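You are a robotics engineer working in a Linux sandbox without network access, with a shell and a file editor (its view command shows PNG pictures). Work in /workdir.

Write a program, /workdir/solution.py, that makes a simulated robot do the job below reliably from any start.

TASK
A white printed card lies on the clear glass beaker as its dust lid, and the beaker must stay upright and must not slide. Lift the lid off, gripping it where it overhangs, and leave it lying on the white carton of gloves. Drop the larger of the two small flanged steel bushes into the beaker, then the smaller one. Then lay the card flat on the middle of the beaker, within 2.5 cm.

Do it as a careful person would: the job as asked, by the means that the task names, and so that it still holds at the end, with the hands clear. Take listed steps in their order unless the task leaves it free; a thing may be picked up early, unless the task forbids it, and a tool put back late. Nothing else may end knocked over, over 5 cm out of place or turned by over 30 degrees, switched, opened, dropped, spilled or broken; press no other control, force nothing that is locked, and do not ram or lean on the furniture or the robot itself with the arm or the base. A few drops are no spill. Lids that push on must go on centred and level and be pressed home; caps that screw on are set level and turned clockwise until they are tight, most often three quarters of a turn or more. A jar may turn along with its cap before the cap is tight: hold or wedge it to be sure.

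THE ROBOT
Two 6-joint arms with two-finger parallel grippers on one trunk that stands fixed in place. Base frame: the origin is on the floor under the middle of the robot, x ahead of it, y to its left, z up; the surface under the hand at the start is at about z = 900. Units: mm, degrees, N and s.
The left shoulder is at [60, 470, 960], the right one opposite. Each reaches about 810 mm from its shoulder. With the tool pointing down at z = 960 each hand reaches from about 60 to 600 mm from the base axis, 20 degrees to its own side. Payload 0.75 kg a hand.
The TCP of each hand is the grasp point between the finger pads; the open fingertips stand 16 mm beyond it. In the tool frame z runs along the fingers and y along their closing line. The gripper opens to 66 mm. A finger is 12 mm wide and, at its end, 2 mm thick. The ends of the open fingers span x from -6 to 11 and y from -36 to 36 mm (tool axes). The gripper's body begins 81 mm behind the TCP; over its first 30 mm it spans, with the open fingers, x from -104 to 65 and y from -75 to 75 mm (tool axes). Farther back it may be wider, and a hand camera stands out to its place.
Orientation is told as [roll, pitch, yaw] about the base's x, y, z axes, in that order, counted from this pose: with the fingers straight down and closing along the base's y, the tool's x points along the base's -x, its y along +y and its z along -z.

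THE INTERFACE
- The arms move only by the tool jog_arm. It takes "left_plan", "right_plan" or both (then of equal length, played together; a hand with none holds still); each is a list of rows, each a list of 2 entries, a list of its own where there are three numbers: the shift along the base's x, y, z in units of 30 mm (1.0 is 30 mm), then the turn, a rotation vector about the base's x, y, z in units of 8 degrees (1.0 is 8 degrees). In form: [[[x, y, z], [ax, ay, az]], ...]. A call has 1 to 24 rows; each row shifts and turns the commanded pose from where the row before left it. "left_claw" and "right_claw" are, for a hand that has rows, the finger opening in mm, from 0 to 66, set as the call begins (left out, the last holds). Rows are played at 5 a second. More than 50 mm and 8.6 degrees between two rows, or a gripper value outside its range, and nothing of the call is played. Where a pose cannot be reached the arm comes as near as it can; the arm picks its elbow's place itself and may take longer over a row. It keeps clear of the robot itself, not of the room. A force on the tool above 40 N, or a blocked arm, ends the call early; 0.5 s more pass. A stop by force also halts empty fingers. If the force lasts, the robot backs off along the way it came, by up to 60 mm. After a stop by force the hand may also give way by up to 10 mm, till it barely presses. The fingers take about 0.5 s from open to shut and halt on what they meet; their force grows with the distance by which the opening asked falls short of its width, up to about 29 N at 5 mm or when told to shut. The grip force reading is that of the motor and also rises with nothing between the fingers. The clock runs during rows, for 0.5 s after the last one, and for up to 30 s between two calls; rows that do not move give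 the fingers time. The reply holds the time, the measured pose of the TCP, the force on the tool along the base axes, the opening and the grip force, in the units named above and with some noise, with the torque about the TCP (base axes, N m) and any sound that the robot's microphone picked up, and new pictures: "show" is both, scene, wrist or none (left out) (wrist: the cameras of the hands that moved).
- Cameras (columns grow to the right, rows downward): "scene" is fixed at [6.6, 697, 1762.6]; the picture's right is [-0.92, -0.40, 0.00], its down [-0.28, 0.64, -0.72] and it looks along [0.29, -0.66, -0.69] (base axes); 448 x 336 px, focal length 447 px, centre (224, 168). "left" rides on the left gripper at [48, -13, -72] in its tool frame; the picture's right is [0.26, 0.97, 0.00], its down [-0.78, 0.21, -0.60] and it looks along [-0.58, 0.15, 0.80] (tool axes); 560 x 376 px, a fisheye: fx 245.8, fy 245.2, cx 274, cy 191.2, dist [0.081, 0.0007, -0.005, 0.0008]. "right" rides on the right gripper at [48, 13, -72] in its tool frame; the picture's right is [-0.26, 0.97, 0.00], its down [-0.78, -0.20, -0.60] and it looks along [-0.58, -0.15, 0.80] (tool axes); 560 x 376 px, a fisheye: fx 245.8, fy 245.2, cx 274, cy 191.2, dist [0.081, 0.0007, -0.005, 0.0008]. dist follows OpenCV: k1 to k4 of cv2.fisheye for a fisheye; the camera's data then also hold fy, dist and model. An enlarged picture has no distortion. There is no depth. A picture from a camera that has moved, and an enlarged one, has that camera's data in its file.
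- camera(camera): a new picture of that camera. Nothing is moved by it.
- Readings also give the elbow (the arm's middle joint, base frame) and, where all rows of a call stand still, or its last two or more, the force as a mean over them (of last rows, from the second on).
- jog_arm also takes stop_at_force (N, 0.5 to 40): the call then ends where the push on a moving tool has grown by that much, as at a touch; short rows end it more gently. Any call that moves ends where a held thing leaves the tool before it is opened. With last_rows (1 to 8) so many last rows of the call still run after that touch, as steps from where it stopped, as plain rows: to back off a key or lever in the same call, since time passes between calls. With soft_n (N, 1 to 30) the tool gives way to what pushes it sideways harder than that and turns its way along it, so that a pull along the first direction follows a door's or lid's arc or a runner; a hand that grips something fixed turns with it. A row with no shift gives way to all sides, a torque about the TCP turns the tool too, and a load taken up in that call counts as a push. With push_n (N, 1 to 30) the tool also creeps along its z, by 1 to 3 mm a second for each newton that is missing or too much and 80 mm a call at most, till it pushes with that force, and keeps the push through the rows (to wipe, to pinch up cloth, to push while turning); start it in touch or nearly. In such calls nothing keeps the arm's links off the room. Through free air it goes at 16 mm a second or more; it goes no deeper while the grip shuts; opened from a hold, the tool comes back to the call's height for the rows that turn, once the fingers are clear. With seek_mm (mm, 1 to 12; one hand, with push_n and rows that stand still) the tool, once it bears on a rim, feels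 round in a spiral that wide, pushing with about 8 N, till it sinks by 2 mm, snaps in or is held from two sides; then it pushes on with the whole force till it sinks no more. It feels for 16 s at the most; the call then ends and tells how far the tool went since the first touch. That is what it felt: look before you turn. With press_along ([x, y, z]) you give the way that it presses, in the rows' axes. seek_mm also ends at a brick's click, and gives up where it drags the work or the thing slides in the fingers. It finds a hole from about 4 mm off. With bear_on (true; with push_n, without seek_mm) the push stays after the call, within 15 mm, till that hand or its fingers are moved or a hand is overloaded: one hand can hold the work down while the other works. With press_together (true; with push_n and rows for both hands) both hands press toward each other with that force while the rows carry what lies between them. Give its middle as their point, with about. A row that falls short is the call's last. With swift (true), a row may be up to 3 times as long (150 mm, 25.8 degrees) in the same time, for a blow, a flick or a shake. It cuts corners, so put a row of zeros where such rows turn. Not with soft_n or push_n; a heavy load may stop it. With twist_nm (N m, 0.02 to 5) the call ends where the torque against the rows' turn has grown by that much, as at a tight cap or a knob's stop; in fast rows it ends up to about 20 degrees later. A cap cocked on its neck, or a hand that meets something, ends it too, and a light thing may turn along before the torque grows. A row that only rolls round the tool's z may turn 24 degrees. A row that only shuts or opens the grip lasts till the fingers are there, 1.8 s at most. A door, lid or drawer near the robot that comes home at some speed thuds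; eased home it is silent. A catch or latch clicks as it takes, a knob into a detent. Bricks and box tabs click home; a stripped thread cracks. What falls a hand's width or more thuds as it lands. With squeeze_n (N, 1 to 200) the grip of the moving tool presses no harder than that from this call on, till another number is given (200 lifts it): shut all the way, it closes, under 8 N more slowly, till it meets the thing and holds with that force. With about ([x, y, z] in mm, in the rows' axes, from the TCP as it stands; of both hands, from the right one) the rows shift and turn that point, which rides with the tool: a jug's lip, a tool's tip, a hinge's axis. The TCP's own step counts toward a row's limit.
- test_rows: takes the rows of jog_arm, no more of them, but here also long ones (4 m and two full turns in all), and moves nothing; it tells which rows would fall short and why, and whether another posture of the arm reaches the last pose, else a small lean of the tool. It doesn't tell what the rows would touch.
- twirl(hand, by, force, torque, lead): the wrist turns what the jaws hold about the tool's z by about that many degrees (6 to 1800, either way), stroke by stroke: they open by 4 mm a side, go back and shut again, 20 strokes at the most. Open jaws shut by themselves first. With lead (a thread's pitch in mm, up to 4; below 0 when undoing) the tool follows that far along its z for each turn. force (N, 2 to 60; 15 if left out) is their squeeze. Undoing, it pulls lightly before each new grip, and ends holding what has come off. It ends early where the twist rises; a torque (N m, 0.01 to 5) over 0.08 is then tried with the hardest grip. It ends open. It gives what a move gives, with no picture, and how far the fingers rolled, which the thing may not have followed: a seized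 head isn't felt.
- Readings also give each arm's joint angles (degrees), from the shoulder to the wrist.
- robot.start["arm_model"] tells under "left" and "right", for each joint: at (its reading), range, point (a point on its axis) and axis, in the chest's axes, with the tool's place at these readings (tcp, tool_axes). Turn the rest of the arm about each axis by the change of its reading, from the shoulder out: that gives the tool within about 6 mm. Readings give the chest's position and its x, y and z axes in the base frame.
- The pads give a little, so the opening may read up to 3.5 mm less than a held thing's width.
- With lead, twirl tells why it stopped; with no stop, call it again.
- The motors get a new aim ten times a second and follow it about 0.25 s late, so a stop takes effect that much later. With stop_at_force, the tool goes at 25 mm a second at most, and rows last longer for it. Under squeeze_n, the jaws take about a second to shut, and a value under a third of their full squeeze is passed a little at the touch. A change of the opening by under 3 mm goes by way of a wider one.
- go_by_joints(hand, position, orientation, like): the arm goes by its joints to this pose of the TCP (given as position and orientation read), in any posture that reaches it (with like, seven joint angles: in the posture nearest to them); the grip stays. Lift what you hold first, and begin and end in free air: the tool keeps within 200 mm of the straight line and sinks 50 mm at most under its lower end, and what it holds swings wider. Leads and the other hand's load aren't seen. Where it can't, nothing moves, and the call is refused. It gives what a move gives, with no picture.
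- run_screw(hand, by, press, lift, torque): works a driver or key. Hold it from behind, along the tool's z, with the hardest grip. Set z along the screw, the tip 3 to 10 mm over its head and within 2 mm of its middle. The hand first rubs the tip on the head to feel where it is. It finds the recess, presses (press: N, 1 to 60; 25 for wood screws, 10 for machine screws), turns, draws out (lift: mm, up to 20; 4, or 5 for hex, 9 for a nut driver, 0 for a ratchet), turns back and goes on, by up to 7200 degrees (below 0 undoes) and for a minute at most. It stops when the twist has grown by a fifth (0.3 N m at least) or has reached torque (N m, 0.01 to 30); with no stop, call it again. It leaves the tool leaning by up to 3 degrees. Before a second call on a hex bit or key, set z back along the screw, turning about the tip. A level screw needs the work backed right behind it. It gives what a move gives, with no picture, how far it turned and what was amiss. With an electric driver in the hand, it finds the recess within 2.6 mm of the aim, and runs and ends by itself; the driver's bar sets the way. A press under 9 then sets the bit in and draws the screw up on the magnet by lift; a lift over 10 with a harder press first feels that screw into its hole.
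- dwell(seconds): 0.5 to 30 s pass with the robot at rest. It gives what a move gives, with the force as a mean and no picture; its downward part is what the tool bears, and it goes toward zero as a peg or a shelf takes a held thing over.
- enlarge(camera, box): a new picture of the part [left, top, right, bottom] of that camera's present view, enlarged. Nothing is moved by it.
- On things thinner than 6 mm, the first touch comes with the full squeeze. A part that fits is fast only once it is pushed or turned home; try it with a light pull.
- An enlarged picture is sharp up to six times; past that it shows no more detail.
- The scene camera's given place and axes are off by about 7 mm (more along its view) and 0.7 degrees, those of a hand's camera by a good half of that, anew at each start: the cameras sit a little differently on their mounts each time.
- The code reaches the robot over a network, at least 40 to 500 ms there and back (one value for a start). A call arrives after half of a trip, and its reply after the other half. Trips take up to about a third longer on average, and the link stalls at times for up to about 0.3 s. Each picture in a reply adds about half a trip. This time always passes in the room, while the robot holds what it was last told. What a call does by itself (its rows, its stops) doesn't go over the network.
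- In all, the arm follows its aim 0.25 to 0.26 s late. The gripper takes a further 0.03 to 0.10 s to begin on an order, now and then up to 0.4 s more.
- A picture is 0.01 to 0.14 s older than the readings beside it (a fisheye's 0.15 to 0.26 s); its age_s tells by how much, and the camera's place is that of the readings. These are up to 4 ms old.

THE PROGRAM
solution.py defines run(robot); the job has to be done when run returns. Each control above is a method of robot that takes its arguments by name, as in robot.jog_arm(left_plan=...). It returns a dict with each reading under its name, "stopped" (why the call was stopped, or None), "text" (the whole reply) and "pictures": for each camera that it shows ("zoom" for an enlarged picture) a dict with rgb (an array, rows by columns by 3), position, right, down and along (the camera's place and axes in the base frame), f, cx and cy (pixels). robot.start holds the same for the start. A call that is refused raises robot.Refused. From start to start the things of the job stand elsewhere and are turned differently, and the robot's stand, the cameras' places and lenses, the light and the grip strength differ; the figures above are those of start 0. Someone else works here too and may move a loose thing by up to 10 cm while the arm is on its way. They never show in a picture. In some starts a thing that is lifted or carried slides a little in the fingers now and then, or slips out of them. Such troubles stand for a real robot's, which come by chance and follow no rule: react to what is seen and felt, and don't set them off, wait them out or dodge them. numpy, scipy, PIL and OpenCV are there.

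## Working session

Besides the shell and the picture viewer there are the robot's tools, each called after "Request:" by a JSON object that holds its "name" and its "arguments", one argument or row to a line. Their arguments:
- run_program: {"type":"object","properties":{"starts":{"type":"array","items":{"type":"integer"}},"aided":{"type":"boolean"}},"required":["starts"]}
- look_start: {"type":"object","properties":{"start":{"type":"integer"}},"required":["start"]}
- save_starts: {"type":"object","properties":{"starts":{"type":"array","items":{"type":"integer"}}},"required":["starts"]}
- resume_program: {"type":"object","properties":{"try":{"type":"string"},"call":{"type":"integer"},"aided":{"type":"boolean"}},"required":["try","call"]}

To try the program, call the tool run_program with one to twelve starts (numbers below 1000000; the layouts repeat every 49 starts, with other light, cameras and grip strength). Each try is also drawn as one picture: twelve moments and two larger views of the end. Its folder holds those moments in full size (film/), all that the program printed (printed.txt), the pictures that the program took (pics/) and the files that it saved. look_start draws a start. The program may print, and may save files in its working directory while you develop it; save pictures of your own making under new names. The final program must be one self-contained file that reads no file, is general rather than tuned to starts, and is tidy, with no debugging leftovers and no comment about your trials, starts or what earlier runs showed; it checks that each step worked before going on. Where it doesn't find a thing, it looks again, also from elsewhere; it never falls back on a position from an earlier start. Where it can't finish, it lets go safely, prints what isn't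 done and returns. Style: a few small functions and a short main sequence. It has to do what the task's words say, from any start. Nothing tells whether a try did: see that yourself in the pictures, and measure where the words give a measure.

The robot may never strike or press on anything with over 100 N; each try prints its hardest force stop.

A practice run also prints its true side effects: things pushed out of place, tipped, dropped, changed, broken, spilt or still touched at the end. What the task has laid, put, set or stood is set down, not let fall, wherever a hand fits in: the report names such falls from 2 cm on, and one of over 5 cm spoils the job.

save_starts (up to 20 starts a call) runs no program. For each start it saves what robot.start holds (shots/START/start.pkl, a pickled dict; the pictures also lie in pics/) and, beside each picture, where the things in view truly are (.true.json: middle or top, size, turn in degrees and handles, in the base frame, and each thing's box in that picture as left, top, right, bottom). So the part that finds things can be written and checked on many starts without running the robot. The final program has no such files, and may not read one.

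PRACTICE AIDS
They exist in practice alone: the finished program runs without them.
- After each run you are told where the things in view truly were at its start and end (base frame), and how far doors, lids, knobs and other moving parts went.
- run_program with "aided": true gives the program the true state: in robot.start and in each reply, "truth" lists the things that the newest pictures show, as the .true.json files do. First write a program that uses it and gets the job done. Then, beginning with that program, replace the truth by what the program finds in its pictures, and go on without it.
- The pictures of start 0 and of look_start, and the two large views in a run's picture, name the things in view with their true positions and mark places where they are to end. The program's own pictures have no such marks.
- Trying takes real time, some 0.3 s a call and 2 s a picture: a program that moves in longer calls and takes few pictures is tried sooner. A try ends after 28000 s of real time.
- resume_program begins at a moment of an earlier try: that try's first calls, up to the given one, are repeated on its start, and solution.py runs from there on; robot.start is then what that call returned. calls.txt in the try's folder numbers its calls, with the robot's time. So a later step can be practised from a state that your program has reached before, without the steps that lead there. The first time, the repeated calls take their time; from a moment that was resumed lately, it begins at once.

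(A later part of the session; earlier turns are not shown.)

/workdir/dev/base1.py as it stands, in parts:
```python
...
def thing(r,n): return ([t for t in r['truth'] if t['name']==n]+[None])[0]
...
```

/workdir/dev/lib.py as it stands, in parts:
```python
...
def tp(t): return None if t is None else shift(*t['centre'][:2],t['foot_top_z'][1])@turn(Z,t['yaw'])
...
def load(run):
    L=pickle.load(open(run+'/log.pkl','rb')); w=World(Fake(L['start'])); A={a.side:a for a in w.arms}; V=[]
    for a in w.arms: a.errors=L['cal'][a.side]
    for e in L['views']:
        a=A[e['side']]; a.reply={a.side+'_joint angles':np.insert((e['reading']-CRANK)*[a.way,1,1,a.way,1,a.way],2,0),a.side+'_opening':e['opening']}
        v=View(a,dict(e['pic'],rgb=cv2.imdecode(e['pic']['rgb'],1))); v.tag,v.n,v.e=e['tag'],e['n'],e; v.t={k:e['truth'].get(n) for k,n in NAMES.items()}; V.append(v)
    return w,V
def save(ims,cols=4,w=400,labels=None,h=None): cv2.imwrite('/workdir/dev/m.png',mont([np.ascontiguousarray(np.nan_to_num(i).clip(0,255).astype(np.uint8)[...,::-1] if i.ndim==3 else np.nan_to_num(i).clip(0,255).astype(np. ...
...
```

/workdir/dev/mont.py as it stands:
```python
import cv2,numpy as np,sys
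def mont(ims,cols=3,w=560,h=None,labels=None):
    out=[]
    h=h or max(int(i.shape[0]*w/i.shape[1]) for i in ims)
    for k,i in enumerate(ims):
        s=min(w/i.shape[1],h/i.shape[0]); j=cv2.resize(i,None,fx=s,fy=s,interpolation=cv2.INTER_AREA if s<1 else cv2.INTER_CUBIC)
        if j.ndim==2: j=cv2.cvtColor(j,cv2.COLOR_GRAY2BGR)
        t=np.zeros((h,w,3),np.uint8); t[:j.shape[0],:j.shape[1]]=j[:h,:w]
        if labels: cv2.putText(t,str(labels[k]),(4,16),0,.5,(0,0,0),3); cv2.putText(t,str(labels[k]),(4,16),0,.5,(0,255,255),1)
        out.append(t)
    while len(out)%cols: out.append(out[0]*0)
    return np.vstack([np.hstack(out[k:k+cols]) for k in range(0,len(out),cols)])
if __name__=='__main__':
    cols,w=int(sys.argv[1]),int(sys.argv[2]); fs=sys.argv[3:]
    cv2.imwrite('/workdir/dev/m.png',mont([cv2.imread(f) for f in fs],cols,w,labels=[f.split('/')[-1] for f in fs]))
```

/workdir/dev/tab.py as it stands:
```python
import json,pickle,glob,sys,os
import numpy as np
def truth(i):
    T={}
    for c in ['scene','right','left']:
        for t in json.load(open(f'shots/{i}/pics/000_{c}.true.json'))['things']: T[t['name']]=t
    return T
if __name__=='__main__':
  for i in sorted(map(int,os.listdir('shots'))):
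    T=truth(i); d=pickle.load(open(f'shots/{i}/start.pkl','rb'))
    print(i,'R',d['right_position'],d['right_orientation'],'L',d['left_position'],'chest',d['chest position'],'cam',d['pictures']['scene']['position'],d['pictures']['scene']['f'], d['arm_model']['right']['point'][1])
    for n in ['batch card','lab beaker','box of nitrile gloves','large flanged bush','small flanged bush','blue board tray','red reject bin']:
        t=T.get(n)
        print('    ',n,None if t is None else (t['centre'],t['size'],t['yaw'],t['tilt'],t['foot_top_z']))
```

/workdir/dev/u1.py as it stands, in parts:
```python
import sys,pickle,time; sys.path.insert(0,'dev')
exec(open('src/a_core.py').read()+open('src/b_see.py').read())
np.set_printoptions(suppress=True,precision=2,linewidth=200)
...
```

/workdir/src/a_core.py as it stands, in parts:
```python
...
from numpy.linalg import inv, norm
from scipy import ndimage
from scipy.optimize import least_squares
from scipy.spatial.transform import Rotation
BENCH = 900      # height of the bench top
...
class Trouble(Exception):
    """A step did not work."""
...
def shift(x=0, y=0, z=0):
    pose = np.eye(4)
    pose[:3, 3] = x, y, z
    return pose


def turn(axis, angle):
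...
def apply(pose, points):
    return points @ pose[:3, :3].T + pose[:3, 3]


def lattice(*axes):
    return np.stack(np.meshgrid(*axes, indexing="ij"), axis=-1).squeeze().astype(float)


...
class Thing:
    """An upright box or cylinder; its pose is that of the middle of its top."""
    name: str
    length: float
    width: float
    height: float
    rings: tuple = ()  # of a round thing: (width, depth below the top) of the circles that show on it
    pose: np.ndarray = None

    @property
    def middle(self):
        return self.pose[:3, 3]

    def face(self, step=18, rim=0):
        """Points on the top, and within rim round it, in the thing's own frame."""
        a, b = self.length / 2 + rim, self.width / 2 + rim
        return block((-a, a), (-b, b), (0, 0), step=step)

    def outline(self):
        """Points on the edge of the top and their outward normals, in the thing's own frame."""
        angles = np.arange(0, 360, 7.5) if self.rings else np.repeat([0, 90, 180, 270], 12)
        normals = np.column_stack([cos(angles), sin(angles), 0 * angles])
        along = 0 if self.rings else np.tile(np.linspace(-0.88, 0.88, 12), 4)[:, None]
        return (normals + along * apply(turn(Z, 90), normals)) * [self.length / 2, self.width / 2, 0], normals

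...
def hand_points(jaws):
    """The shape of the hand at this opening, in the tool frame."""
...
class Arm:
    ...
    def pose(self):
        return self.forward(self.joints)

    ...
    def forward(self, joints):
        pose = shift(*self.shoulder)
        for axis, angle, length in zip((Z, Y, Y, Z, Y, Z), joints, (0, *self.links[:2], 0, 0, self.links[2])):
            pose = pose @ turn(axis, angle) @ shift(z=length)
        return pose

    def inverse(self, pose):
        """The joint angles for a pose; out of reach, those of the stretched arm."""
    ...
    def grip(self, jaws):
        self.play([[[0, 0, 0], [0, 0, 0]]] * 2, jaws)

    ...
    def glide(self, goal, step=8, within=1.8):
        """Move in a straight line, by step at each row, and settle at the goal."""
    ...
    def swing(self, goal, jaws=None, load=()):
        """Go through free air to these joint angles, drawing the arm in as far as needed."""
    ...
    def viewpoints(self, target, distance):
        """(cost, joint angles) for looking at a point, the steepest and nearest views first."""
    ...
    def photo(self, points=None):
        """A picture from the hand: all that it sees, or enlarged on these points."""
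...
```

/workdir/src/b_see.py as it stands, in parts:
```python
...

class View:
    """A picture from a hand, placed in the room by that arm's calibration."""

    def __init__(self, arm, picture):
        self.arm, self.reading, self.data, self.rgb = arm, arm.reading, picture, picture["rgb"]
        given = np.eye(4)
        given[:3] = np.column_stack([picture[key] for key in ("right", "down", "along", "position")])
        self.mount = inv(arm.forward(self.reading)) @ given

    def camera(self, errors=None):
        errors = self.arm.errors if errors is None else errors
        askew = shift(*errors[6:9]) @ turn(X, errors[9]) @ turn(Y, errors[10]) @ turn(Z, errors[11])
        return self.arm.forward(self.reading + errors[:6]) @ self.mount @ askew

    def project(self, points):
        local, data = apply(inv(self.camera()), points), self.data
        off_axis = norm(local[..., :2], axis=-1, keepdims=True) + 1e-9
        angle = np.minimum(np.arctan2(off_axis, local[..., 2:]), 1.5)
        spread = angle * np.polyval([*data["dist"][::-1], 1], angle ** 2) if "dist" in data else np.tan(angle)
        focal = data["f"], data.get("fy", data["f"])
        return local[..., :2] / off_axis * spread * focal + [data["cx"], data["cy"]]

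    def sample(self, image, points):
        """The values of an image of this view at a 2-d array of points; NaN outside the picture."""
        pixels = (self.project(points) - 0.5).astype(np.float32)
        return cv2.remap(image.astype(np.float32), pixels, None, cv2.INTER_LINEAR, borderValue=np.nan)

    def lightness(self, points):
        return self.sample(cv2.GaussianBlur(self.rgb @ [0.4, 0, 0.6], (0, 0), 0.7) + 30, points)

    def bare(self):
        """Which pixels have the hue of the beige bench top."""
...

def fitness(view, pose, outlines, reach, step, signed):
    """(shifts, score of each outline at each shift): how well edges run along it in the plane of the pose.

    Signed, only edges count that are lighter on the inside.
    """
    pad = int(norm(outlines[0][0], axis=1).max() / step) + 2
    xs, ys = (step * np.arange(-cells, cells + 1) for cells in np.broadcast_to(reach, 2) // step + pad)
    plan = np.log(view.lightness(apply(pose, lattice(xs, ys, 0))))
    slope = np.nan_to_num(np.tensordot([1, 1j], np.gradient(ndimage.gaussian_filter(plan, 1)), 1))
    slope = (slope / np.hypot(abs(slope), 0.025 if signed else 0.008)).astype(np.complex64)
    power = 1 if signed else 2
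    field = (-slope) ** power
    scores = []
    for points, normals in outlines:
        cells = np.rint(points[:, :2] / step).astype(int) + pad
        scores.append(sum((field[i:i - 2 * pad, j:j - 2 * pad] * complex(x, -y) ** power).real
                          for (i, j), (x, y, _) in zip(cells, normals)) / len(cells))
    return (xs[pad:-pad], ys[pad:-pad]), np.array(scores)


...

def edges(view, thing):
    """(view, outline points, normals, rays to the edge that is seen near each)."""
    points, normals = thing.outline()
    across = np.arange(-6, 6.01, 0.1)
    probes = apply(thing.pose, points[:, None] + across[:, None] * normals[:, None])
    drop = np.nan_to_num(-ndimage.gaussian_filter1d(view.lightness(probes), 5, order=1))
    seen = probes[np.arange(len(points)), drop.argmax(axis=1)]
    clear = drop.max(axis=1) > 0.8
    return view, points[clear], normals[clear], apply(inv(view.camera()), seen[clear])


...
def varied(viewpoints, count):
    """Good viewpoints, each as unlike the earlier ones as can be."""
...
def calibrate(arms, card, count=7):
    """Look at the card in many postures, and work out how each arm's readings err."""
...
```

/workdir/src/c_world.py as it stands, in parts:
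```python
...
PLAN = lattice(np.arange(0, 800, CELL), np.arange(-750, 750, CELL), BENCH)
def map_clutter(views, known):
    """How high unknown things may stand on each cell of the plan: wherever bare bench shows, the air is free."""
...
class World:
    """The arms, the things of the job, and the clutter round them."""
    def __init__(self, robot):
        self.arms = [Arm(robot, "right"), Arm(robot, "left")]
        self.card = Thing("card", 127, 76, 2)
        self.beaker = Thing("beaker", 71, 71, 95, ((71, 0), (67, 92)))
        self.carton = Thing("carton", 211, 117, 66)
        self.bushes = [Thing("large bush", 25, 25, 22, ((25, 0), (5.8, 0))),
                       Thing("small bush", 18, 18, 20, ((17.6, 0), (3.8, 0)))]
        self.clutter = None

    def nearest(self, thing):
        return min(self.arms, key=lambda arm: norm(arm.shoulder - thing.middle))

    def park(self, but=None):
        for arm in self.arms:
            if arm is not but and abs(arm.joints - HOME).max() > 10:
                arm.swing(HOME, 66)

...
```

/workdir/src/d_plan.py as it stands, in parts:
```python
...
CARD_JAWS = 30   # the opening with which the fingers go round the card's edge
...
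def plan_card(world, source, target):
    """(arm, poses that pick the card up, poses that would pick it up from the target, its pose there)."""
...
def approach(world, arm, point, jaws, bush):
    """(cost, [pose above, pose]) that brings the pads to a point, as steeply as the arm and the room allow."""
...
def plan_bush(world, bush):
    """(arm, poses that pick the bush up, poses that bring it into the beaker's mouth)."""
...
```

View /workdir/dev/m.png

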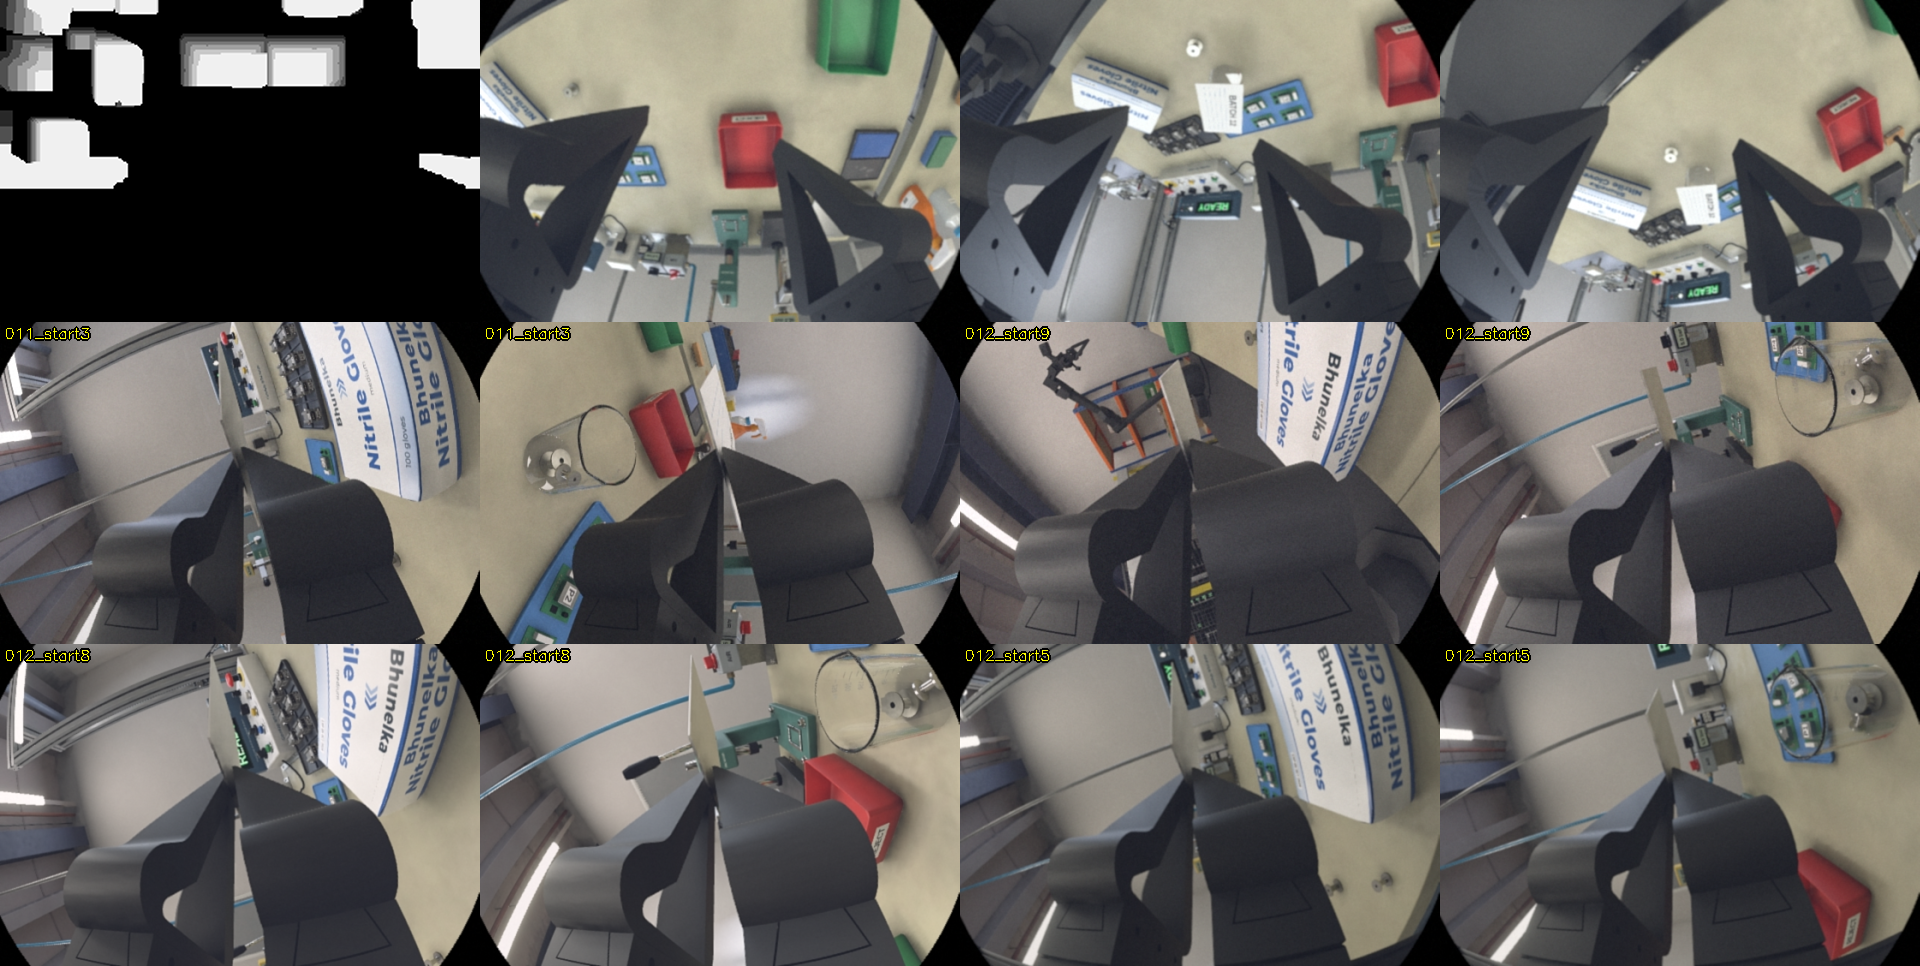

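```bash
cd /workdir/dev && cat > v7.py <<'E'
from lib import *
w,V=load('/workdir/runs/012_start6')
v=V[-1]
for t in (w.card,w.carton,w.beaker,*w.bushes): t.pose=tp(v.t[t.name])
w.clutter=np.zeros(PLAN.shape[:2]); print('no clutter:',approach(w,w.arms[1],[*w.bushes[1].middle[:2],BENCH+19],36,w.bushes[1])[0])
S=[v for v in V if v.tag.startswith('survey')]
G=lattice(np.arange(150,720,4),np.arange(-600,600,4),BENCH)
def cover(poses):
    n=0; best=0
    for a in w.arms:
        M=cv2.erode((np.max([v.rgb.mean(2) for v in S if v.arm is a],0)>100).astype(np.uint8),np.ones((15,15)))
        M[:130,90:470]=1
        for q in poses:
            q=np.array(q,float)*[a.way,1,1,a.way,1,a.way]; a.lens.reading=q
            px=a.lens.project(G); J=np.stack(np.gradient(px,4,axis=(0,1)),-1); res=np.linalg.svd(J,compute_uv=False)[...,1]*(a.lens.sample(M,G)>.9)
            n=n+(res>.35); best=np.maximum(best,res)
            hp=apply(a.forward(q),hand_points(66))
            if a.side=='left': print(q,a.lens.camera()[:3,3].round(),hp[:,2].min().round(),hp[:,0].max().round())
    return [cv2.applyColorMap((n*50).clip(0,255).astype(np.uint8),cv2.COLORMAP_JET)[::-1,::-1,::-1],cv2.applyColorMap((best*255).clip(0,255).astype(np.uint8),cv2.COLORMAP_JET)[::-1,::-1,::-1]]
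print(w.arms[0].way,w.arms[1].way)
A=[(a,8,57,0,b,0) for a,b in ((20, 112), (20, 88), (50, 88), (55, 112))]
B=[(20,-25,88,0,115,0),(20,8,57,0,112,0),(20,8,57,0,88,0),(50,8,57,0,88,0),(60,8,57,0,115,0)]
C=[(20,-25,88,0,115,0),(20,8,57,0,112,0),(20,8,57,0,88,0),(50,8,57,0,88,0),(45,25,40,0,112,0),(65,15,50,0,112,0)]
save(cover(A)+cover(B)+cover(C),2,600)
E
python v7.py
```

```text
no clutter: 0.34632495655563605
1.0 -1.0
[-20.   8.  57.  -0. 112.  -0.] [ 312.  363. 1264.] 1173.0 482.0
[-20.   8.  57.  -0.  88.  -0.] [ 363.  343. 1259.] 1192.0 516.0
[-50.   8.  57.  -0.  88.  -0.] [ 259.  208. 1259.] 1192.0 387.0
[-55.   8.  57.  -0. 112.  -0.] [ 205.  238. 1264.] 1173.0 335.0
[-20. -25.  88.  -0. 115.  -0.] [ 143.  421. 1248.] 1156.0 315.0
[-20.   8.  57.  -0. 112.  -0.] [ 312.  363. 1264.] 1173.0 482.0
[-20.   8.  57.  -0.  88.  -0.] [ 363.  343. 1259.] 1192.0 516.0
[-50.   8.  57.  -0.  88.  -0.] [ 259.  208. 1259.] 1192.0 387.0
[-60.   8.  57.  -0. 115.  -0.] [ 181.  232. 1266.] 1173.0 308.0
[-20. -25.  88.  -0. 115.  -0.] [ 143.  421. 1248.] 1156.0 315.0
[-20.   8.  57.  -0. 112.  -0.] [ 312.  363. 1264.] 1173.0 482.0
[-20.   8.  57.  -0.  88.  -0.] [ 363.  343. 1259.] 1192.0 516.0
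[-50.   8.  57.  -0.  88.  -0.] [ 259.  208. 1259.] 1192.0 387.0
[-45.  25.  40.  -0. 112.  -0.] [ 305.  207. 1239.] 1147.0 452.0
[-65.  15.  50.  -0. 112.  -0.] [ 178.  184. 1257.] 1165.0 301.0
```

View /workdir/dev/m.png

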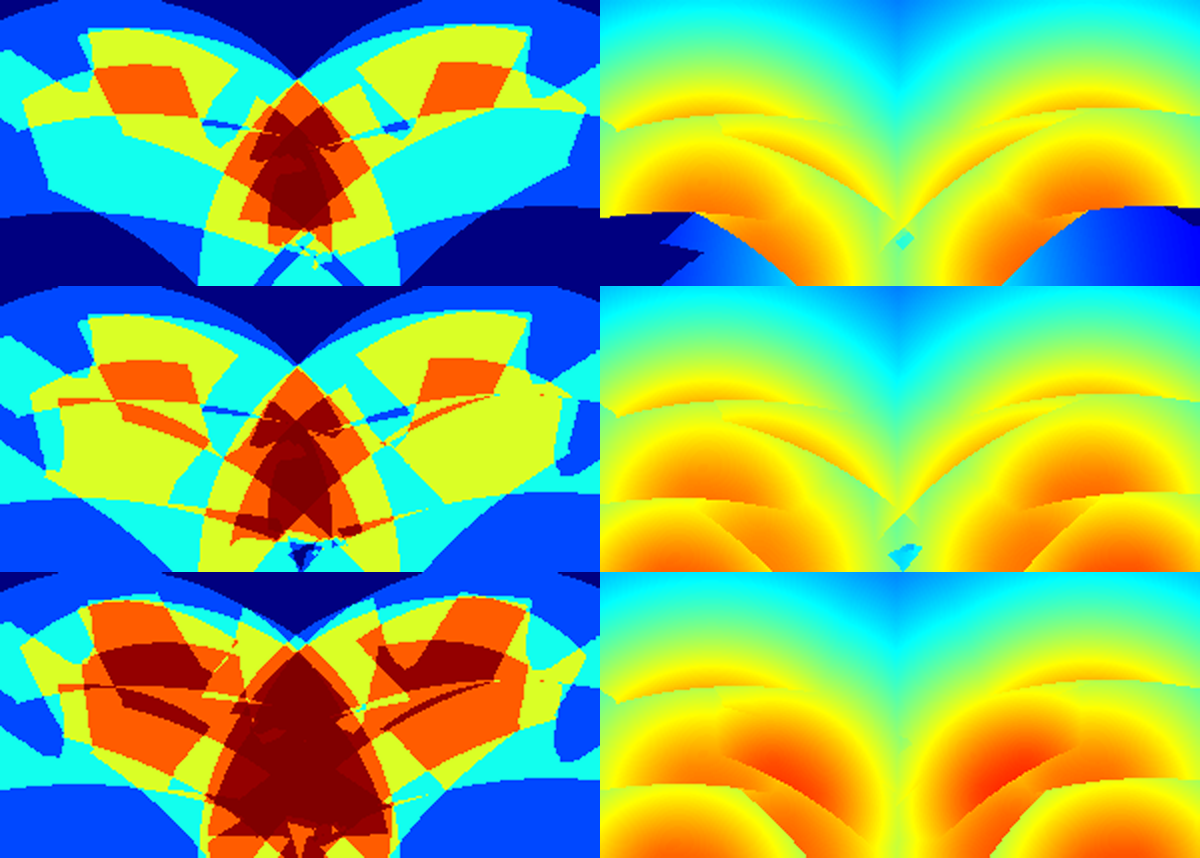

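```bash
cd /workdir && cp -r src dev/src_v1 && python - <<'E'
s=open('src/b_see.py').read()
a=s.index('def fitness('); b=s.index('def edges(')
new='''def grid(reach, step):
    return lattice(*(step * np.arange(-cells, cells + 1) for cells in np.rint(np.broadcast_to(reach, 2) / step)), 0)


def edge_field(view, points, signed):
    """The edges that show on a grid of points, as complex numbers of size 0 to 1.

    Signed, they point from light to dark; otherwise their angle is doubled, and a change of hue counts too.
    """
    tones = ndimage.gaussian_filter(np.log(view.colours(points)) @ TONES.T, (1, 1, 0))
    slope = np.nan_to_num(np.tensordot([1, 1j], np.gradient(tones, axis=(0, 1)), 1))
    if signed:
        return -slope[..., 0] / np.hypot(abs(slope[..., 0]), 0.025)
    return np.sum(slope ** 2, axis=-1) / (np.sum(abs(slope) ** 2, axis=-1) + 0.02 ** 2)


def fitness(view, thing, reach, step):
    """How well the thing's edges show, from 0 to 1, for each of its turns and each shift on a grid."""
    patterns = [(depth, replace(thing, length=width, width=width).outline()) for width, depth in thing.rings]
    patterns = patterns or [(0, thing.marks or thing.outline())]
    pad, total = int(np.hypot(thing.length, thing.width) / 2 / step) + 2, 0
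    padded = grid((np.rint(np.divide(reach, step)) + pad) * step, step)
    for depth, pattern in patterns:
        field = edge_field(view, apply(thing.pose @ shift(z=-depth), padded), not thing.rings).astype(np.complex64)
        scores = []
        for yaw in thing.turns:
            points, normals = apply(turn(Z, yaw), np.array(pattern))
            stencil = np.zeros((2 * pad + 1, 2 * pad + 1), np.complex64)
            np.add.at(stencil, tuple(np.rint(points[:, :2].T / step).astype(int) + pad),
                      (normals @ [1, 1j, 0]) ** (2 if thing.rings else 1) / len(points))
            scores.append(signal.correlate(field, stencil, "valid", "fft").real)
        total += np.array(scores) / len(patterns)
    return total


def match(view, thing, reach):
    """(score, pose): where the thing is best seen within reach of its present pose."""
    scores = fitness(view, thing, reach, thing.grain)
    k, i, j = np.unravel_index(scores.argmax(), scores.shape)
    return float(scores.max()), thing.pose @ shift(*grid(reach, thing.grain)[i, j]) @ turn(Z, thing.turns[k])


def learn(view, thing):
    """Note the print on the thing's top, which tells it from other white things better than its outline does."""
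    points = grid((thing.length / 2 - 3, thing.width / 2 - 3), thing.grain / 2)
    field = edge_field(view, apply(thing.pose, points), True)
    inked = abs(field) > 0.7
    thing.marks = points[inked], np.column_stack([field.real[inked], field.imag[inked], 0 * inked[inked]])
    thing.sure = 0.3


def candidates(views, thing, top):
    """Poses at this height where the views together suggest the thing, the likeliest first."""
    anywhere, reach, step = replace(thing, pose=shift(430, 0, top), marks=None), (260, 540), max(thing.width / 26, 1)
    votes = sum(ndimage.maximum_filter(fitness(view, anywhere, reach, step).max(axis=0), 9) ** 4 for view in views)
    votes, points = ndimage.gaussian_filter(votes, 3), apply(anywhere.pose, grid(reach, step))
    for _ in range(4):
        point = points[np.unravel_index(votes.argmax(), votes.shape)]
        votes[norm(points - point, axis=-1) < thing.width + 10] = 0
        yield shift(*point)


'''
s=s[:a]+new+s[b:]
s=s.replace('''class View:''','''TONES = np.array([[0.4, 0, 0.6], [-1.5, -1.5, 3]])  # lightness and blueness from red, green and blue


class View:''')
s=s.replace('borderValue=np.nan)','borderValue=[np.nan] * 3)')
s=s.replace('''    def lightness(self, points):
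        return self.sample(cv2.GaussianBlur(self.rgb @ [0.4, 0, 0.6], (0, 0), 0.7) + 30, points)''','''    def colours(self, points):
        return self.sample(cv2.GaussianBlur(self.rgb + 30.0, (0, 0), 0.7), points)''')
s=s.replace('view.lightness(probes)','view.colours(probes) @ TONES[0]')
open('src/b_see.py','w').write(s)
s=open('src/a_core.py').read()
s=s.replace('from scipy import ndimage\n','from scipy import ndimage, signal\n')
s=s.replace('''    rings: tuple = ()  # of a round thing: (width, depth below the top) of the circles that show on it
    pose: np.ndarray = None

    @property
    def middle(self):
        return self.pose[:3, 3]
''','''    sure: float          # the score at which it counts as seen
    rings: tuple = ()    # of a round thing: (width, depth below the top) of the circles that show on it
    marks: tuple = None  # of a printed thing: (points, normals) of the print's edges, once learnt
    pose: np.ndarray = None

    @property
    def middle(self):
        return self.pose[:3, 3]

    @property
    def grain(self):
        """The step in which it is sought."""
        return max(self.width / (70 if self.rings or self.marks else 35), 0.5)

    @property
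    def turns(self):
        """The turns in which it looks different."""
        return range(0, 1 if self.rings else 360 if self.marks else 180, 2)
''')
open('src/a_core.py','w').write(s)
s=open('src/c_world.py').read()
s=s.replace('127, 76, 2)','127, 76, 2, 0.82)').replace('71, 71, 95, ','71, 71, 95, 0.3, ').replace('117, 66)','117, 66, 0.82)').replace('25, 25, 22, ','25, 25, 22, 0.66, ').replace('18, 18, 20, ','18, 18, 20, 0.66, ')
open('src/c_world.py','w').write(s)
E
cd dev && cat > v8.py <<'E'
from lib import *
for run in sorted(glob.glob('/workdir/runs/'+sys.argv[1])):
    w,V=load(run); S=[v for v in V if v.tag.startswith('survey')]; T=[v for v in V if v.tag.startswith('calib')][-1].t
    o=run.split('/')[-1]; t0=time.time()
    for t,top in ((w.carton,966),(w.bushes[0],922),(w.bushes[1],920),(w.card,997)):
        if t is w.card or run.endswith('012_start14'):
            for a in w.arms: a.errors=np.zeros(12)
        if T[t.name] is None: continue
        o+=' | %s %s'%(t.name[:5],[int(norm((p-tp(T[t.name]))[:2,3])) for p in candidates(S,t,top)])
    print(o,'%.0fs'%(time.time()-t0),flush=True)
E
(python v8.py '011_*' & python v8.py '012_start1*' ; python v8.py '012_start?'; wait) 2>&1
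```

```text
012_start10 | carto [8, 668, 445, 556] | large [5, 340, 288, 383] | small [174, 558, 601, 645] | card [20, 416, 198, 178] 11s
011_start0 | carto [3, 341, 706, 579] | large [2, 382, 329, 388] | small [52, 2, 364, 425] | card [13, 419, 158, 237] 11s
012_start11 | carto [791, 416, 366, 708] | large [5, 161, 255, 234] | small [6, 394, 229, 453] | card [29, 57, 479, 316] 11s
011_start1 | carto [4, 652, 814, 570] | large [2, 312, 320, 96] | small [2, 112, 340, 515] | card [3, 458, 528, 328] 10s
012_start12 | carto [3, 565, 260, 131] | large [1, 231, 396, 429] | small [193, 429, 4, 411] | card [17, 494, 190, 256] 10s
011_start13 | carto [1, 427, 753, 626] | large [1, 224, 204, 149] | small [175, 1, 369, 425] | card [23, 352, 294, 365] 10s
012_start14 | carto [16, 652, 724, 539] | large [24, 163, 130, 50] | small [239, 19, 35, 219] | card [25, 278, 446, 303] 10s
011_start2 | carto [6, 570, 252, 673] | large [10, 186, 290, 269] | small [101, 257, 230, 10] | card [26, 499, 296, 461] 10s
012_start15 | carto [212, 8, 730, 338] | large [2, 302, 344, 356] | small [2, 296, 46, 294] | card [10, 364, 427, 486] 10s
011_start3 | carto [4, 392, 647, 772] | large [5, 252, 213, 310] | small [249, 4, 514, 221] | card [21, 427, 299, 355] 10s
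012_start16 | carto [10, 561, 263, 314] | large [8, 140, 393, 289] | small [5, 298, 283, 330] | card [16, 346, 421, 192] 10s
011_start4 | carto [10, 457, 692, 816] | large [6, 486, 123, 399] | small [105, 7, 406, 378] | card [14, 200, 293, 141] 10s
012_start17 | carto [8, 519, 292, 163] | large [5, 158, 381, 510] | small [105, 281, 3, 261] | card [20, 374, 280, 247] 8s
012_start5 | carto [10, 619, 340, 742] | large [5, 279, 516, 309] | small [136, 5, 173, 201] | card [18, 469, 223, 325] 7s
012_start6 | carto [4, 311, 268, 253] | large [6, 222, 151, 237] | small [361, 546, 571, 577] | card [11, 354, 211, 328] 7s
012_start7 | carto [8, 671, 624, 282] | large [8, 245, 328, 380] | small [8, 190, 219, 290] | card [22, 249, 411, 283] 7s
012_start8 | carto [5, 666, 393, 787] | large [1, 271, 363, 477] | small [205, 1, 320, 339] | card [45, 402, 41, 411] 8s
012_start9 | carto [3, 585, 762, 311] | large [2, 133, 169, 248] | small [1, 166, 313, 339] | card [23, 421, 507, 339] 8s
```

```bash
cd /workdir && sed -i 's/, 9) \*\* 4 for view/, 9) ** 8 for view/' src/b_see.py && cd dev && (python v8.py '011_*' & python v8.py '012_start1*' ; python v8.py '012_start?'; wait) 2>&1 | sed -E 's/carto \[([0-9]+, [0-9]+)[^]]*\]/carton \1/; s/large \[([0-9]+)[^]]*\]/large \1/; s/card \[([0-9]+)[^]]*\]/card \1/'
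```

```text
011_start0 | carton 3, 341 | large 2 | small [364, 53, 2, 390] | card 13 12s
012_start10 | carton 10, 668 | large 5 | small [7, 173, 472, 531] | card 23 12s
011_start1 | carton 4, 810 | large 2 | small [340, 2, 112, 301] | card 3 11s
012_start11 | carton 797, 336 | large 5 | small [6, 394, 370, 229] | card 33 12s
011_start13 | carton 1, 753 | large 1 | small [369, 1, 175, 391] | card 22 11s
012_start12 | carton 3, 266 | large 1 | small [429, 193, 4, 411] | card 18 12s
011_start2 | carton 6, 375 | large 10 | small [233, 101, 260, 10] | card 26 12s
012_start14 | carton 17, 716 | large 24 | small [239, 19, 219, 35] | card 278 12s
011_start3 | carton 4, 394 | large 5 | small [514, 4, 249, 538] | card 21 11s
012_start15 | carton 3, 212 | large 2 | small [2, 296, 294, 323] | card 10 12s
011_start4 | carton 10, 695 | large 6 | small [105, 7, 406, 378] | card 14 12s
012_start16 | carton 6, 308 | large 140 | small [298, 283, 5, 270] | card 16 12s
012_start17 | carton 8, 519 | large 5 | small [281, 103, 3, 260] | card 20 10s
012_start5 | carton 10, 626 | large 5 | small [173, 6, 137, 200] | card 18 10s
012_start6 | carton 0, 311 | large 6 | small [546, 571, 361, 565] | card 11 10s
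012_start7 | carton 8, 663 | large 246 | small [190, 9, 219, 206] | card 22 9s
012_start8 | carton 5, 666 | large 2 | small [320, 0, 205, 346] | card 42 10s
012_start9 | carton 3, 588 | large 2 | small [313, 1, 165, 299] | card 20 9s
```

```bash
cd /workdir/dev && cat > v9.py <<'E'
from lib import *
for run in sorted(glob.glob('/workdir/runs/'+sys.argv[1])):
    w,V=load(run); o=run.split('start')[-1]; t0=time.time()
    for t in (w.card,w.carton):
        L=[v for v in V if v.tag=='locate:'+t.name]
        if not L: continue
        for v in L:
            t.pose=tp(v.t[t.name]); s,t.pose=match(v,t,30)
            if s>.82: break
        else: o+=' NOT LEARNT'; continue
        learn(v,t); o+=' | %s %.2f n%d:'%(t.name,s,len(t.marks[0])); first=v
        for v in V:
            if v is not first and (v in L or (t is w.card and v.tag in('hover','locate:carton')) or (t is w.carton and v is [u for u in V if u.tag=='carry'][0])):
                absent=t is w.card and v.tag=='locate:carton'
                if absent and v.t['card']['centre'][2]<980: continue
                t.pose=tp(v.t['carton' if absent else t.name]); s,p=match(v,t,60 if absent else 25)
                o+=' %s%.0f'%('ABS' if absent else v.tag[0],s*100)+('' if absent else '/%.0f'%norm((p-t.pose)[:2,3]))
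    C=[u for u in V if u.tag=='carry']
    if len(C)>1:
        v=C[1]; t=w.beaker; t.pose=tp(v.t['beaker']); s,p=match(v,t,25); o+=' | beaker %.2f/%.0f'%(s,norm((p-t.pose)[:2,3]))
    print(o,'%.0fs'%(time.time()-t0),flush=True)
E
(python v9.py '011_*' & python v9.py '012_start1*' ; python v9.py '012_start?'; wait) 2>&1
```

```text
10 | card 0.98 n1015: ABS39 h76/7 l80/7 l84/7 h79/8 l83/8 | carton 0.90 n2836: c56/7 l40/5 | beaker 0.49/10 6s
0 | card 0.99 n1030: ABS41 h83/3 l82/3 l83/3 h78/4 l83/2 | carton 0.98 n2697: c68/3 l41/3 | beaker 0.70/2 6s
1 | card 0.98 n1013: ABS13 ABS4 h76/3 l84/2 l65/5 l80/2 h85/3 l87/3 | carton 0.90 n2094: l6/26 l3/27 c17/7 | beaker 0.43/7 8s
11 | card 0.97 n1004: ABS43 ABS40 h75/11 l82/8 l84/8 l84/8 l75/13 h75/7 l80/12 | carton 0.98 n2788: l73/11 c49/9 l60/11 l53/11 | beaker 0.42/10 9s
13 | card 0.97 n1040: ABS41 h83/2 l80/1 l80/1 h82/2 l80/2 | carton 0.98 n2918: c13/2 l56/3 | beaker 0.36/2 6s
12 | card 0.97 n992: ABS40 h75/2 l78/2 l79/2 h78/2 l78/3 | carton 0.98 n2586: c47/2 l49/3 | beaker 0.51/3 6s
14 0s
2 | card 0.97 n1019: ABS42 h82/9 l87/9 l80/7 h83/9 l88/9 | carton 0.98 n2786: c67/10 l55/10 | beaker 0.64/7 6s
15 | card 0.98 n1035: ABS40 h83/5 l90/8 l87/8 h84/6 l87/6 | carton 0.98 n3029: c64/6 l57/7 | beaker 0.62/6 6s
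3 | card 0.96 n1094: ABS38 h83/7 l84/7 l85/7 h73/7 l85/4 | carton 0.98 n2734: c55/4 l45/5 | beaker 0.66/7 6s
16 | card 0.98 n1020: ABS40 h84/10 l84/9 l86/9 l77/10 h84/10 l80/10 | carton 0.98 n2877: c39/6 l51/7 | beaker 0.48/6 6s
4 | card 0.97 n997: ABS42 h77/6 l78/8 l81/9 h81/8 l83/8 | carton 0.98 n2687: c56/7 l50/11 | beaker 0.69/8 6s
17 | card 0.98 n981: ABS44 h74/8 l82/7 l78/7 h77/7 l82/7 | carton 0.98 n2524: c54/7 l40/7 | beaker 0.61/5 5s
5 | card 0.98 n985: ABS41 h75/8 l77/6 l81/6 h82/8 l78/6 | carton 0.98 n2579: c60/9 l39/7 | beaker 0.64/8 4s
6 | card 0.98 n975: ABS44 h70/8 l79/4 l81/4 | carton 0.98 n2507: c53/5 2s
7 | card 0.97 n1005: ABS39 h83/8 l85/9 l81/8 h81/9 l84/8 | carton 0.98 n2754: c49/11 l52/11 | beaker 0.49/14 4s
8 | card 0.98 n1000: ABS40 ABS38 h80/3 l86/2 l86/2 h80/5 l87/3 | carton 0.98 n2794: l71/3 c47/5 l42/3 | beaker 0.50/5 5s
9 | card 0.97 n1025: ABS41 h76/5 l85/2 l86/2 h85/2 l83/2 | carton 0.98 n2677: c57/2 l44/3 | beaker 0.47/3 4s
```

```bash
cd /workdir && python - <<'E'
s=open('src/b_see.py').read()
a=s.index('def candidates('); b=s.index('def edges(')
s=s[:a]+'''def candidates(views, thing, top):
    """Poses at this height where the views together suggest the thing amid bare bench, the likeliest first."""
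    anywhere, reach, step = replace(thing, pose=shift(430, 0, top), marks=None), (260, 540), max(thing.width / 26, 1)
    points, votes = apply(anywhere.pose, grid(reach, step)), 0
    for view in views:
        amid = ndimage.uniform_filter(np.nan_to_num(view.sample(view.bare(), points)), int(2.5 * thing.length / step))
        votes += np.minimum(amid, 0.5) * ndimage.maximum_filter(fitness(view, anywhere, reach, step).max(axis=0), 9) ** PW
    votes = ndimage.gaussian_filter(votes, 3)
    for _ in range(4):
        point = points[np.unravel_index(votes.argmax(), votes.shape)]
        votes[norm(points - point, axis=-1) < thing.width + 10] = 0
        yield shift(*point)


'''+s[b:]
open('src/b_see.py','w').write(s.replace('PW','6'))
E
cd dev && (python v8.py '011_*' & python v8.py '012_start1*' ; python v8.py '012_start?'; wait) 2>&1 | sed -E 's/carto \[([0-9]+, [0-9]+)[^]]*\]/carton \1/; s/large \[([0-9]+)[^]]*\]/large \1/; s/card \[([0-9]+, [0-9]+)[^]]*\]/card \1/'
```

```text
012_start10 | carton 10, 668 | large 5 | small [7, 173, 428, 409] | card 21, 414 14s
011_start0 | carton 3, 341 | large 2 | small [52, 2, 444, 230] | card 13, 419 14s
012_start11 | carton 420, 801 | large 5 | small [6, 229, 383, 419] | card 26, 480 13s
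011_start1 | carton 8, 651 | large 2 | small [2, 112, 515, 548] | card 4, 456 13s
012_start12 | carton 1, 569 | large 1 | small [193, 4, 27, 106] | card 17, 259 13s
011_start13 | carton 1, 753 | large 1 | small [1, 175, 29, 155] | card 23, 352 14s
012_start14 | carton 16, 647 | large 24 | small [19, 35, 58, 100] | card 24, 301 13s
011_start2 | carton 10, 558 | large 10 | small [101, 10, 278, 339] | card 29, 56 13s
012_start15 | carton 212, 3 | large 2 | small [2, 46, 436, 469] | card 10, 364 13s
011_start3 | carton 6, 392 | large 5 | small [249, 4, 218, 25] | card 21, 71 13s
012_start16 | carton 6, 266 | large 8 | small [5, 276, 165, 419] | card 20, 343 14s
011_start4 | carton 8, 459 | large 6 | small [105, 7, 22, 368] | card 14, 295 13s
012_start17 | carton 8, 519 | large 5 | small [105, 3, 262, 31] | card 20, 392 10s
012_start5 | carton 10, 626 | large 5 | small [6, 136, 30, 278] | card 18, 472 11s
012_start6 | carton 0, 311 | large 6 | small [361, 507, 545, 444] | card 9, 354 11s
012_start7 | carton 11, 563 | large 8 | small [8, 50, 549, 578] | card 22, 246 10s
012_start8 | carton 5, 666 | large 1 | small [205, 1, 28, 28] | card 45, 41 8s
012_start9 | carton 588, 3 | large 2 | small [1, 165, 356, 136] | card 20, 507 9s
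```

```bash
cd /workdir && grep -h "claw 0 " runs/01[12]_*/notes.txt | sed -E 's/.*open ([0-9.]+) ([0-9.]+).*/\1/' | sort -n | uniq -c | tr '\n' ';' | sed 's/  */ /g'; echo
cat > src/e_main.py <<'E'
# ---------------------------------------------------------------- finding

def survey(world):
    """Photograph the whole bench with both hands, from new angles each time."""
    views, aside = [], next(world.asides)
    for arm in world.arms:
        world.park(but=arm)
        for waist, (shoulder, elbow, wrist) in product((20, 55), ((-25, 88, 112), (15, 50, 112), (15, 50, 88))):
            arm.swing(np.array([(waist + aside) * arm.way, shoulder, elbow, 0, wrist, 0]), 66)
            views.append(arm.photo())
    world.views = views


def inspect(world, thing):
    """Look for the thing near its pose, from two sides if need be. Gives the view that shows it, or None."""
    arm = world.nearest(thing)
    world.park(but=arm)
    for joints in varied(arm.viewpoints(thing.middle, 230 + 0.6 * thing.length), 2):
        arm.swing(joints, 66)
        view = arm.photo(thing.round_about(110))
        score, pose = match(view, thing, 110)
        if score > thing.sure:
            thing.pose = pose
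            return view


def guesses(world, thing, foot):
    """Where to look: at the thing's last place, where the last survey suggests it, and where a new one does."""
    if thing.pose is not None:
        yield thing.pose
    elif world.views:
        yield from candidates(world.views, thing, foot + thing.height)
    survey(world)
    yield from candidates(world.views, thing, foot + thing.height)


def locate(world, thing, foot=BENCH):
    """Find a thing that stands at this height. Gives the view that shows it."""
    last = thing.pose
    for thing.pose in guesses(world, thing, foot):
        if view := inspect(world, thing):
            return view
    thing.pose = last
    raise Trouble(f"the {thing.name} is nowhere to be seen")


def confirm(arm, thing):
    """Check from where the hand is that the thing has stayed in its place. Gives the small shift that is seen."""
    score, pose = match(arm.photo(thing.round_about(30)), thing, 30)
    gap = (pose - thing.pose)[:3, 3]
    if score < thing.sure / 2 or norm(gap) > 12:
        raise Trouble(f"the {thing.name} is no longer where it was")
    return shift(*gap)


def find_card(world):
    """What the card lies on."""
    card, beaker, carton = world.card, world.beaker, world.carton
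    for support in sorted((beaker, carton), key=lambda thing: thing.beside(card.middle)):
        if support is carton:
            locate(world, carton)
        card.pose = support.pose @ shift(z=card.height)
        if inspect(world, card):
            if support is beaker and beaker.beside(card.middle) > 0:
                beaker.pose = card.pose @ shift(z=-card.height)
            return support
    raise Trouble("the card lies neither on the beaker nor on the carton")


def gained(world, before):
    """Whether the beaker holds something that it did not hold in this earlier view."""
    arm, beaker = before.arm, world.beaker
    world.park(but=arm)
    arm.swing(before.reading + arm.errors[:6])
    floor = apply(beaker.pose @ shift(z=15 - beaker.height), grid(33, 1))
    change = np.nan_to_num(np.log(arm.photo(beaker.round_about(30)).colours(floor) / before.colours(floor)) @ TONES.T)
    return ndimage.minimum_filter(norm(change - np.median(change, axis=(0, 1)), axis=-1), 4).max() > 0.12


# ---------------------------------------------------------------- the job

def prepare(world):
    """Calibrate the arms on the card, and find everything."""
    card, beaker, carton = world.card, world.beaker, world.carton
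    if card.marks is None:
        locate(world, card, BENCH + beaker.height)
        world.park()
        calibrate(world.arms, card)
        learn(locate(world, card, BENCH + beaker.height), card)
        beaker.pose = card.pose @ shift(z=-card.height)
    for thing in (*world.bushes, carton):
        locate(world, thing)
    learn(locate(world, carton), carton)
    world.clutter = map_clutter(world.views, [beaker, carton, *world.bushes])


def set_card_down(arm, poses, load):
    above, beside, under, held, lifted = poses
    arm.swing(arm.inverse(lifted), load=load)
    arm.glide(shift(z=12) @ held)
    arm.glide(held, 4, 3)
    arm.grip(CARD_JAWS)
    arm.glide(under, 4, 3)
    arm.glide(beside, 8, 9)
    arm.glide(above, 15, 9)


def carry_card(world, source, target):
    card = world.card
    arm, pick, lay, pose = plan_card(world, source, target)
    above, beside, under, held, lifted = pick
    load = [apply(inv(under) @ card.pose, card.face())]
    world.park(but=arm)
    arm.swing(arm.inverse(above), CARD_JAWS)
    confirm(arm, card)
    arm.glide(beside, 12)
    arm.glide(under)
    arm.glide(held, 4, 3)
    arm.grasp(card)
    try:
        arm.glide(lifted, 10, 9)
        arm.swing(arm.inverse(lay[-1]), load=load)
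        confirm(arm, target)
        set_card_down(arm, lay, load)
        card.pose = pose
    finally:
        if arm.holds(card):
            set_card_down(arm, pick, load)


def lay_card(world, target):
    """See to it that the card lies squarely on the target."""
    source = find_card(world)
    if source is not target:
        locate(world, target)
    if target.beside(world.card.middle) > -FOOTING:
        carry_card(world, source, target)
        if find_card(world) is not target or target.beside(world.card.middle) > -FOOTING:
            raise Trouble(f"the card does not lie squarely on the {target.name}")


def let_bush_go(arm, poses, jaws):
    above, down = poses
    arm.swing(arm.inverse(above))
    arm.glide(down)
    arm.grip(jaws)
    arm.glide(above, 10, 9)


def carry_bush(world, bush):
    """Gives a view of the beaker from just before the bush fell."""
    arm, pick, drop = plan_bush(world, bush)
    world.park(but=arm)
    arm.swing(arm.inverse(pick[0]), bush.width + 18)
    arm.glide(shift(z=40) @ pick[1], 20)
    pick = confirm(arm, bush) @ pick
    arm.glide(pick[1])
    arm.grasp(bush)
    try:
        arm.glide(pick[0], 20, 9)
        arm.swing(arm.inverse(drop[0]))
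        before = arm.photo(world.beaker.round_about(30))
        let_bush_go(arm, confirm(arm, world.beaker) @ drop, bush.width + 6)
    finally:
        if arm.holds(bush):
            let_bush_go(arm, pick, bush.width + 18)
    return before


def drop_bush(world, bush):
    """See to it that the bush is in the beaker."""
    before = locate(world, world.beaker)
    locate(world, bush)
    if world.beaker.beside(bush.middle) > 0:
        if not (gained(world, carry_bush(world, bush)) or gained(world, before)):
            raise Trouble(f"the {bush.name} does not show in the beaker")
    bush.pose = None


def persist(world, step, *things):
    """Try a step until it has worked, a few times at most."""
    for _ in range(TRIES):
        try:
            step(world, *things)
            return True
        except Trouble as trouble:
            print(f"Trouble: {trouble}")
            world.let_go()
    return False


def run(robot):
    world = World(robot)
    steps = [("find the things", prepare),
             ("lay the card on the carton", lay_card, world.carton),
             *((f"drop the {bush.name} into the beaker", drop_bush, bush) for bush in world.bushes),
             ("lay the card on the beaker", lay_card, world.beaker)]
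    while steps and persist(world, *steps[0][1:]):
        steps.pop(0)
    persist(world, World.park)
    print("Not done: " + "; ".join(step[0] for step in steps) if steps else "Done.")
E
```

```text
 1 1.0; 7 1.1; 13 1.2; 10 1.3; 2 1.6; 3 13.3; 1 13.5; 2 13.6; 3 13.7; 1 13.8; 2 13.9; 1 14.1; 2 14.2; 1 14.3; 1 19.6; 1 19.7; 1 19.8; 1 20.0; 2 20.1; 3 20.2; 1 20.3; 1 20.4; 2 20.6; 2 20.7; 1 20.9; 1 21.0;
```

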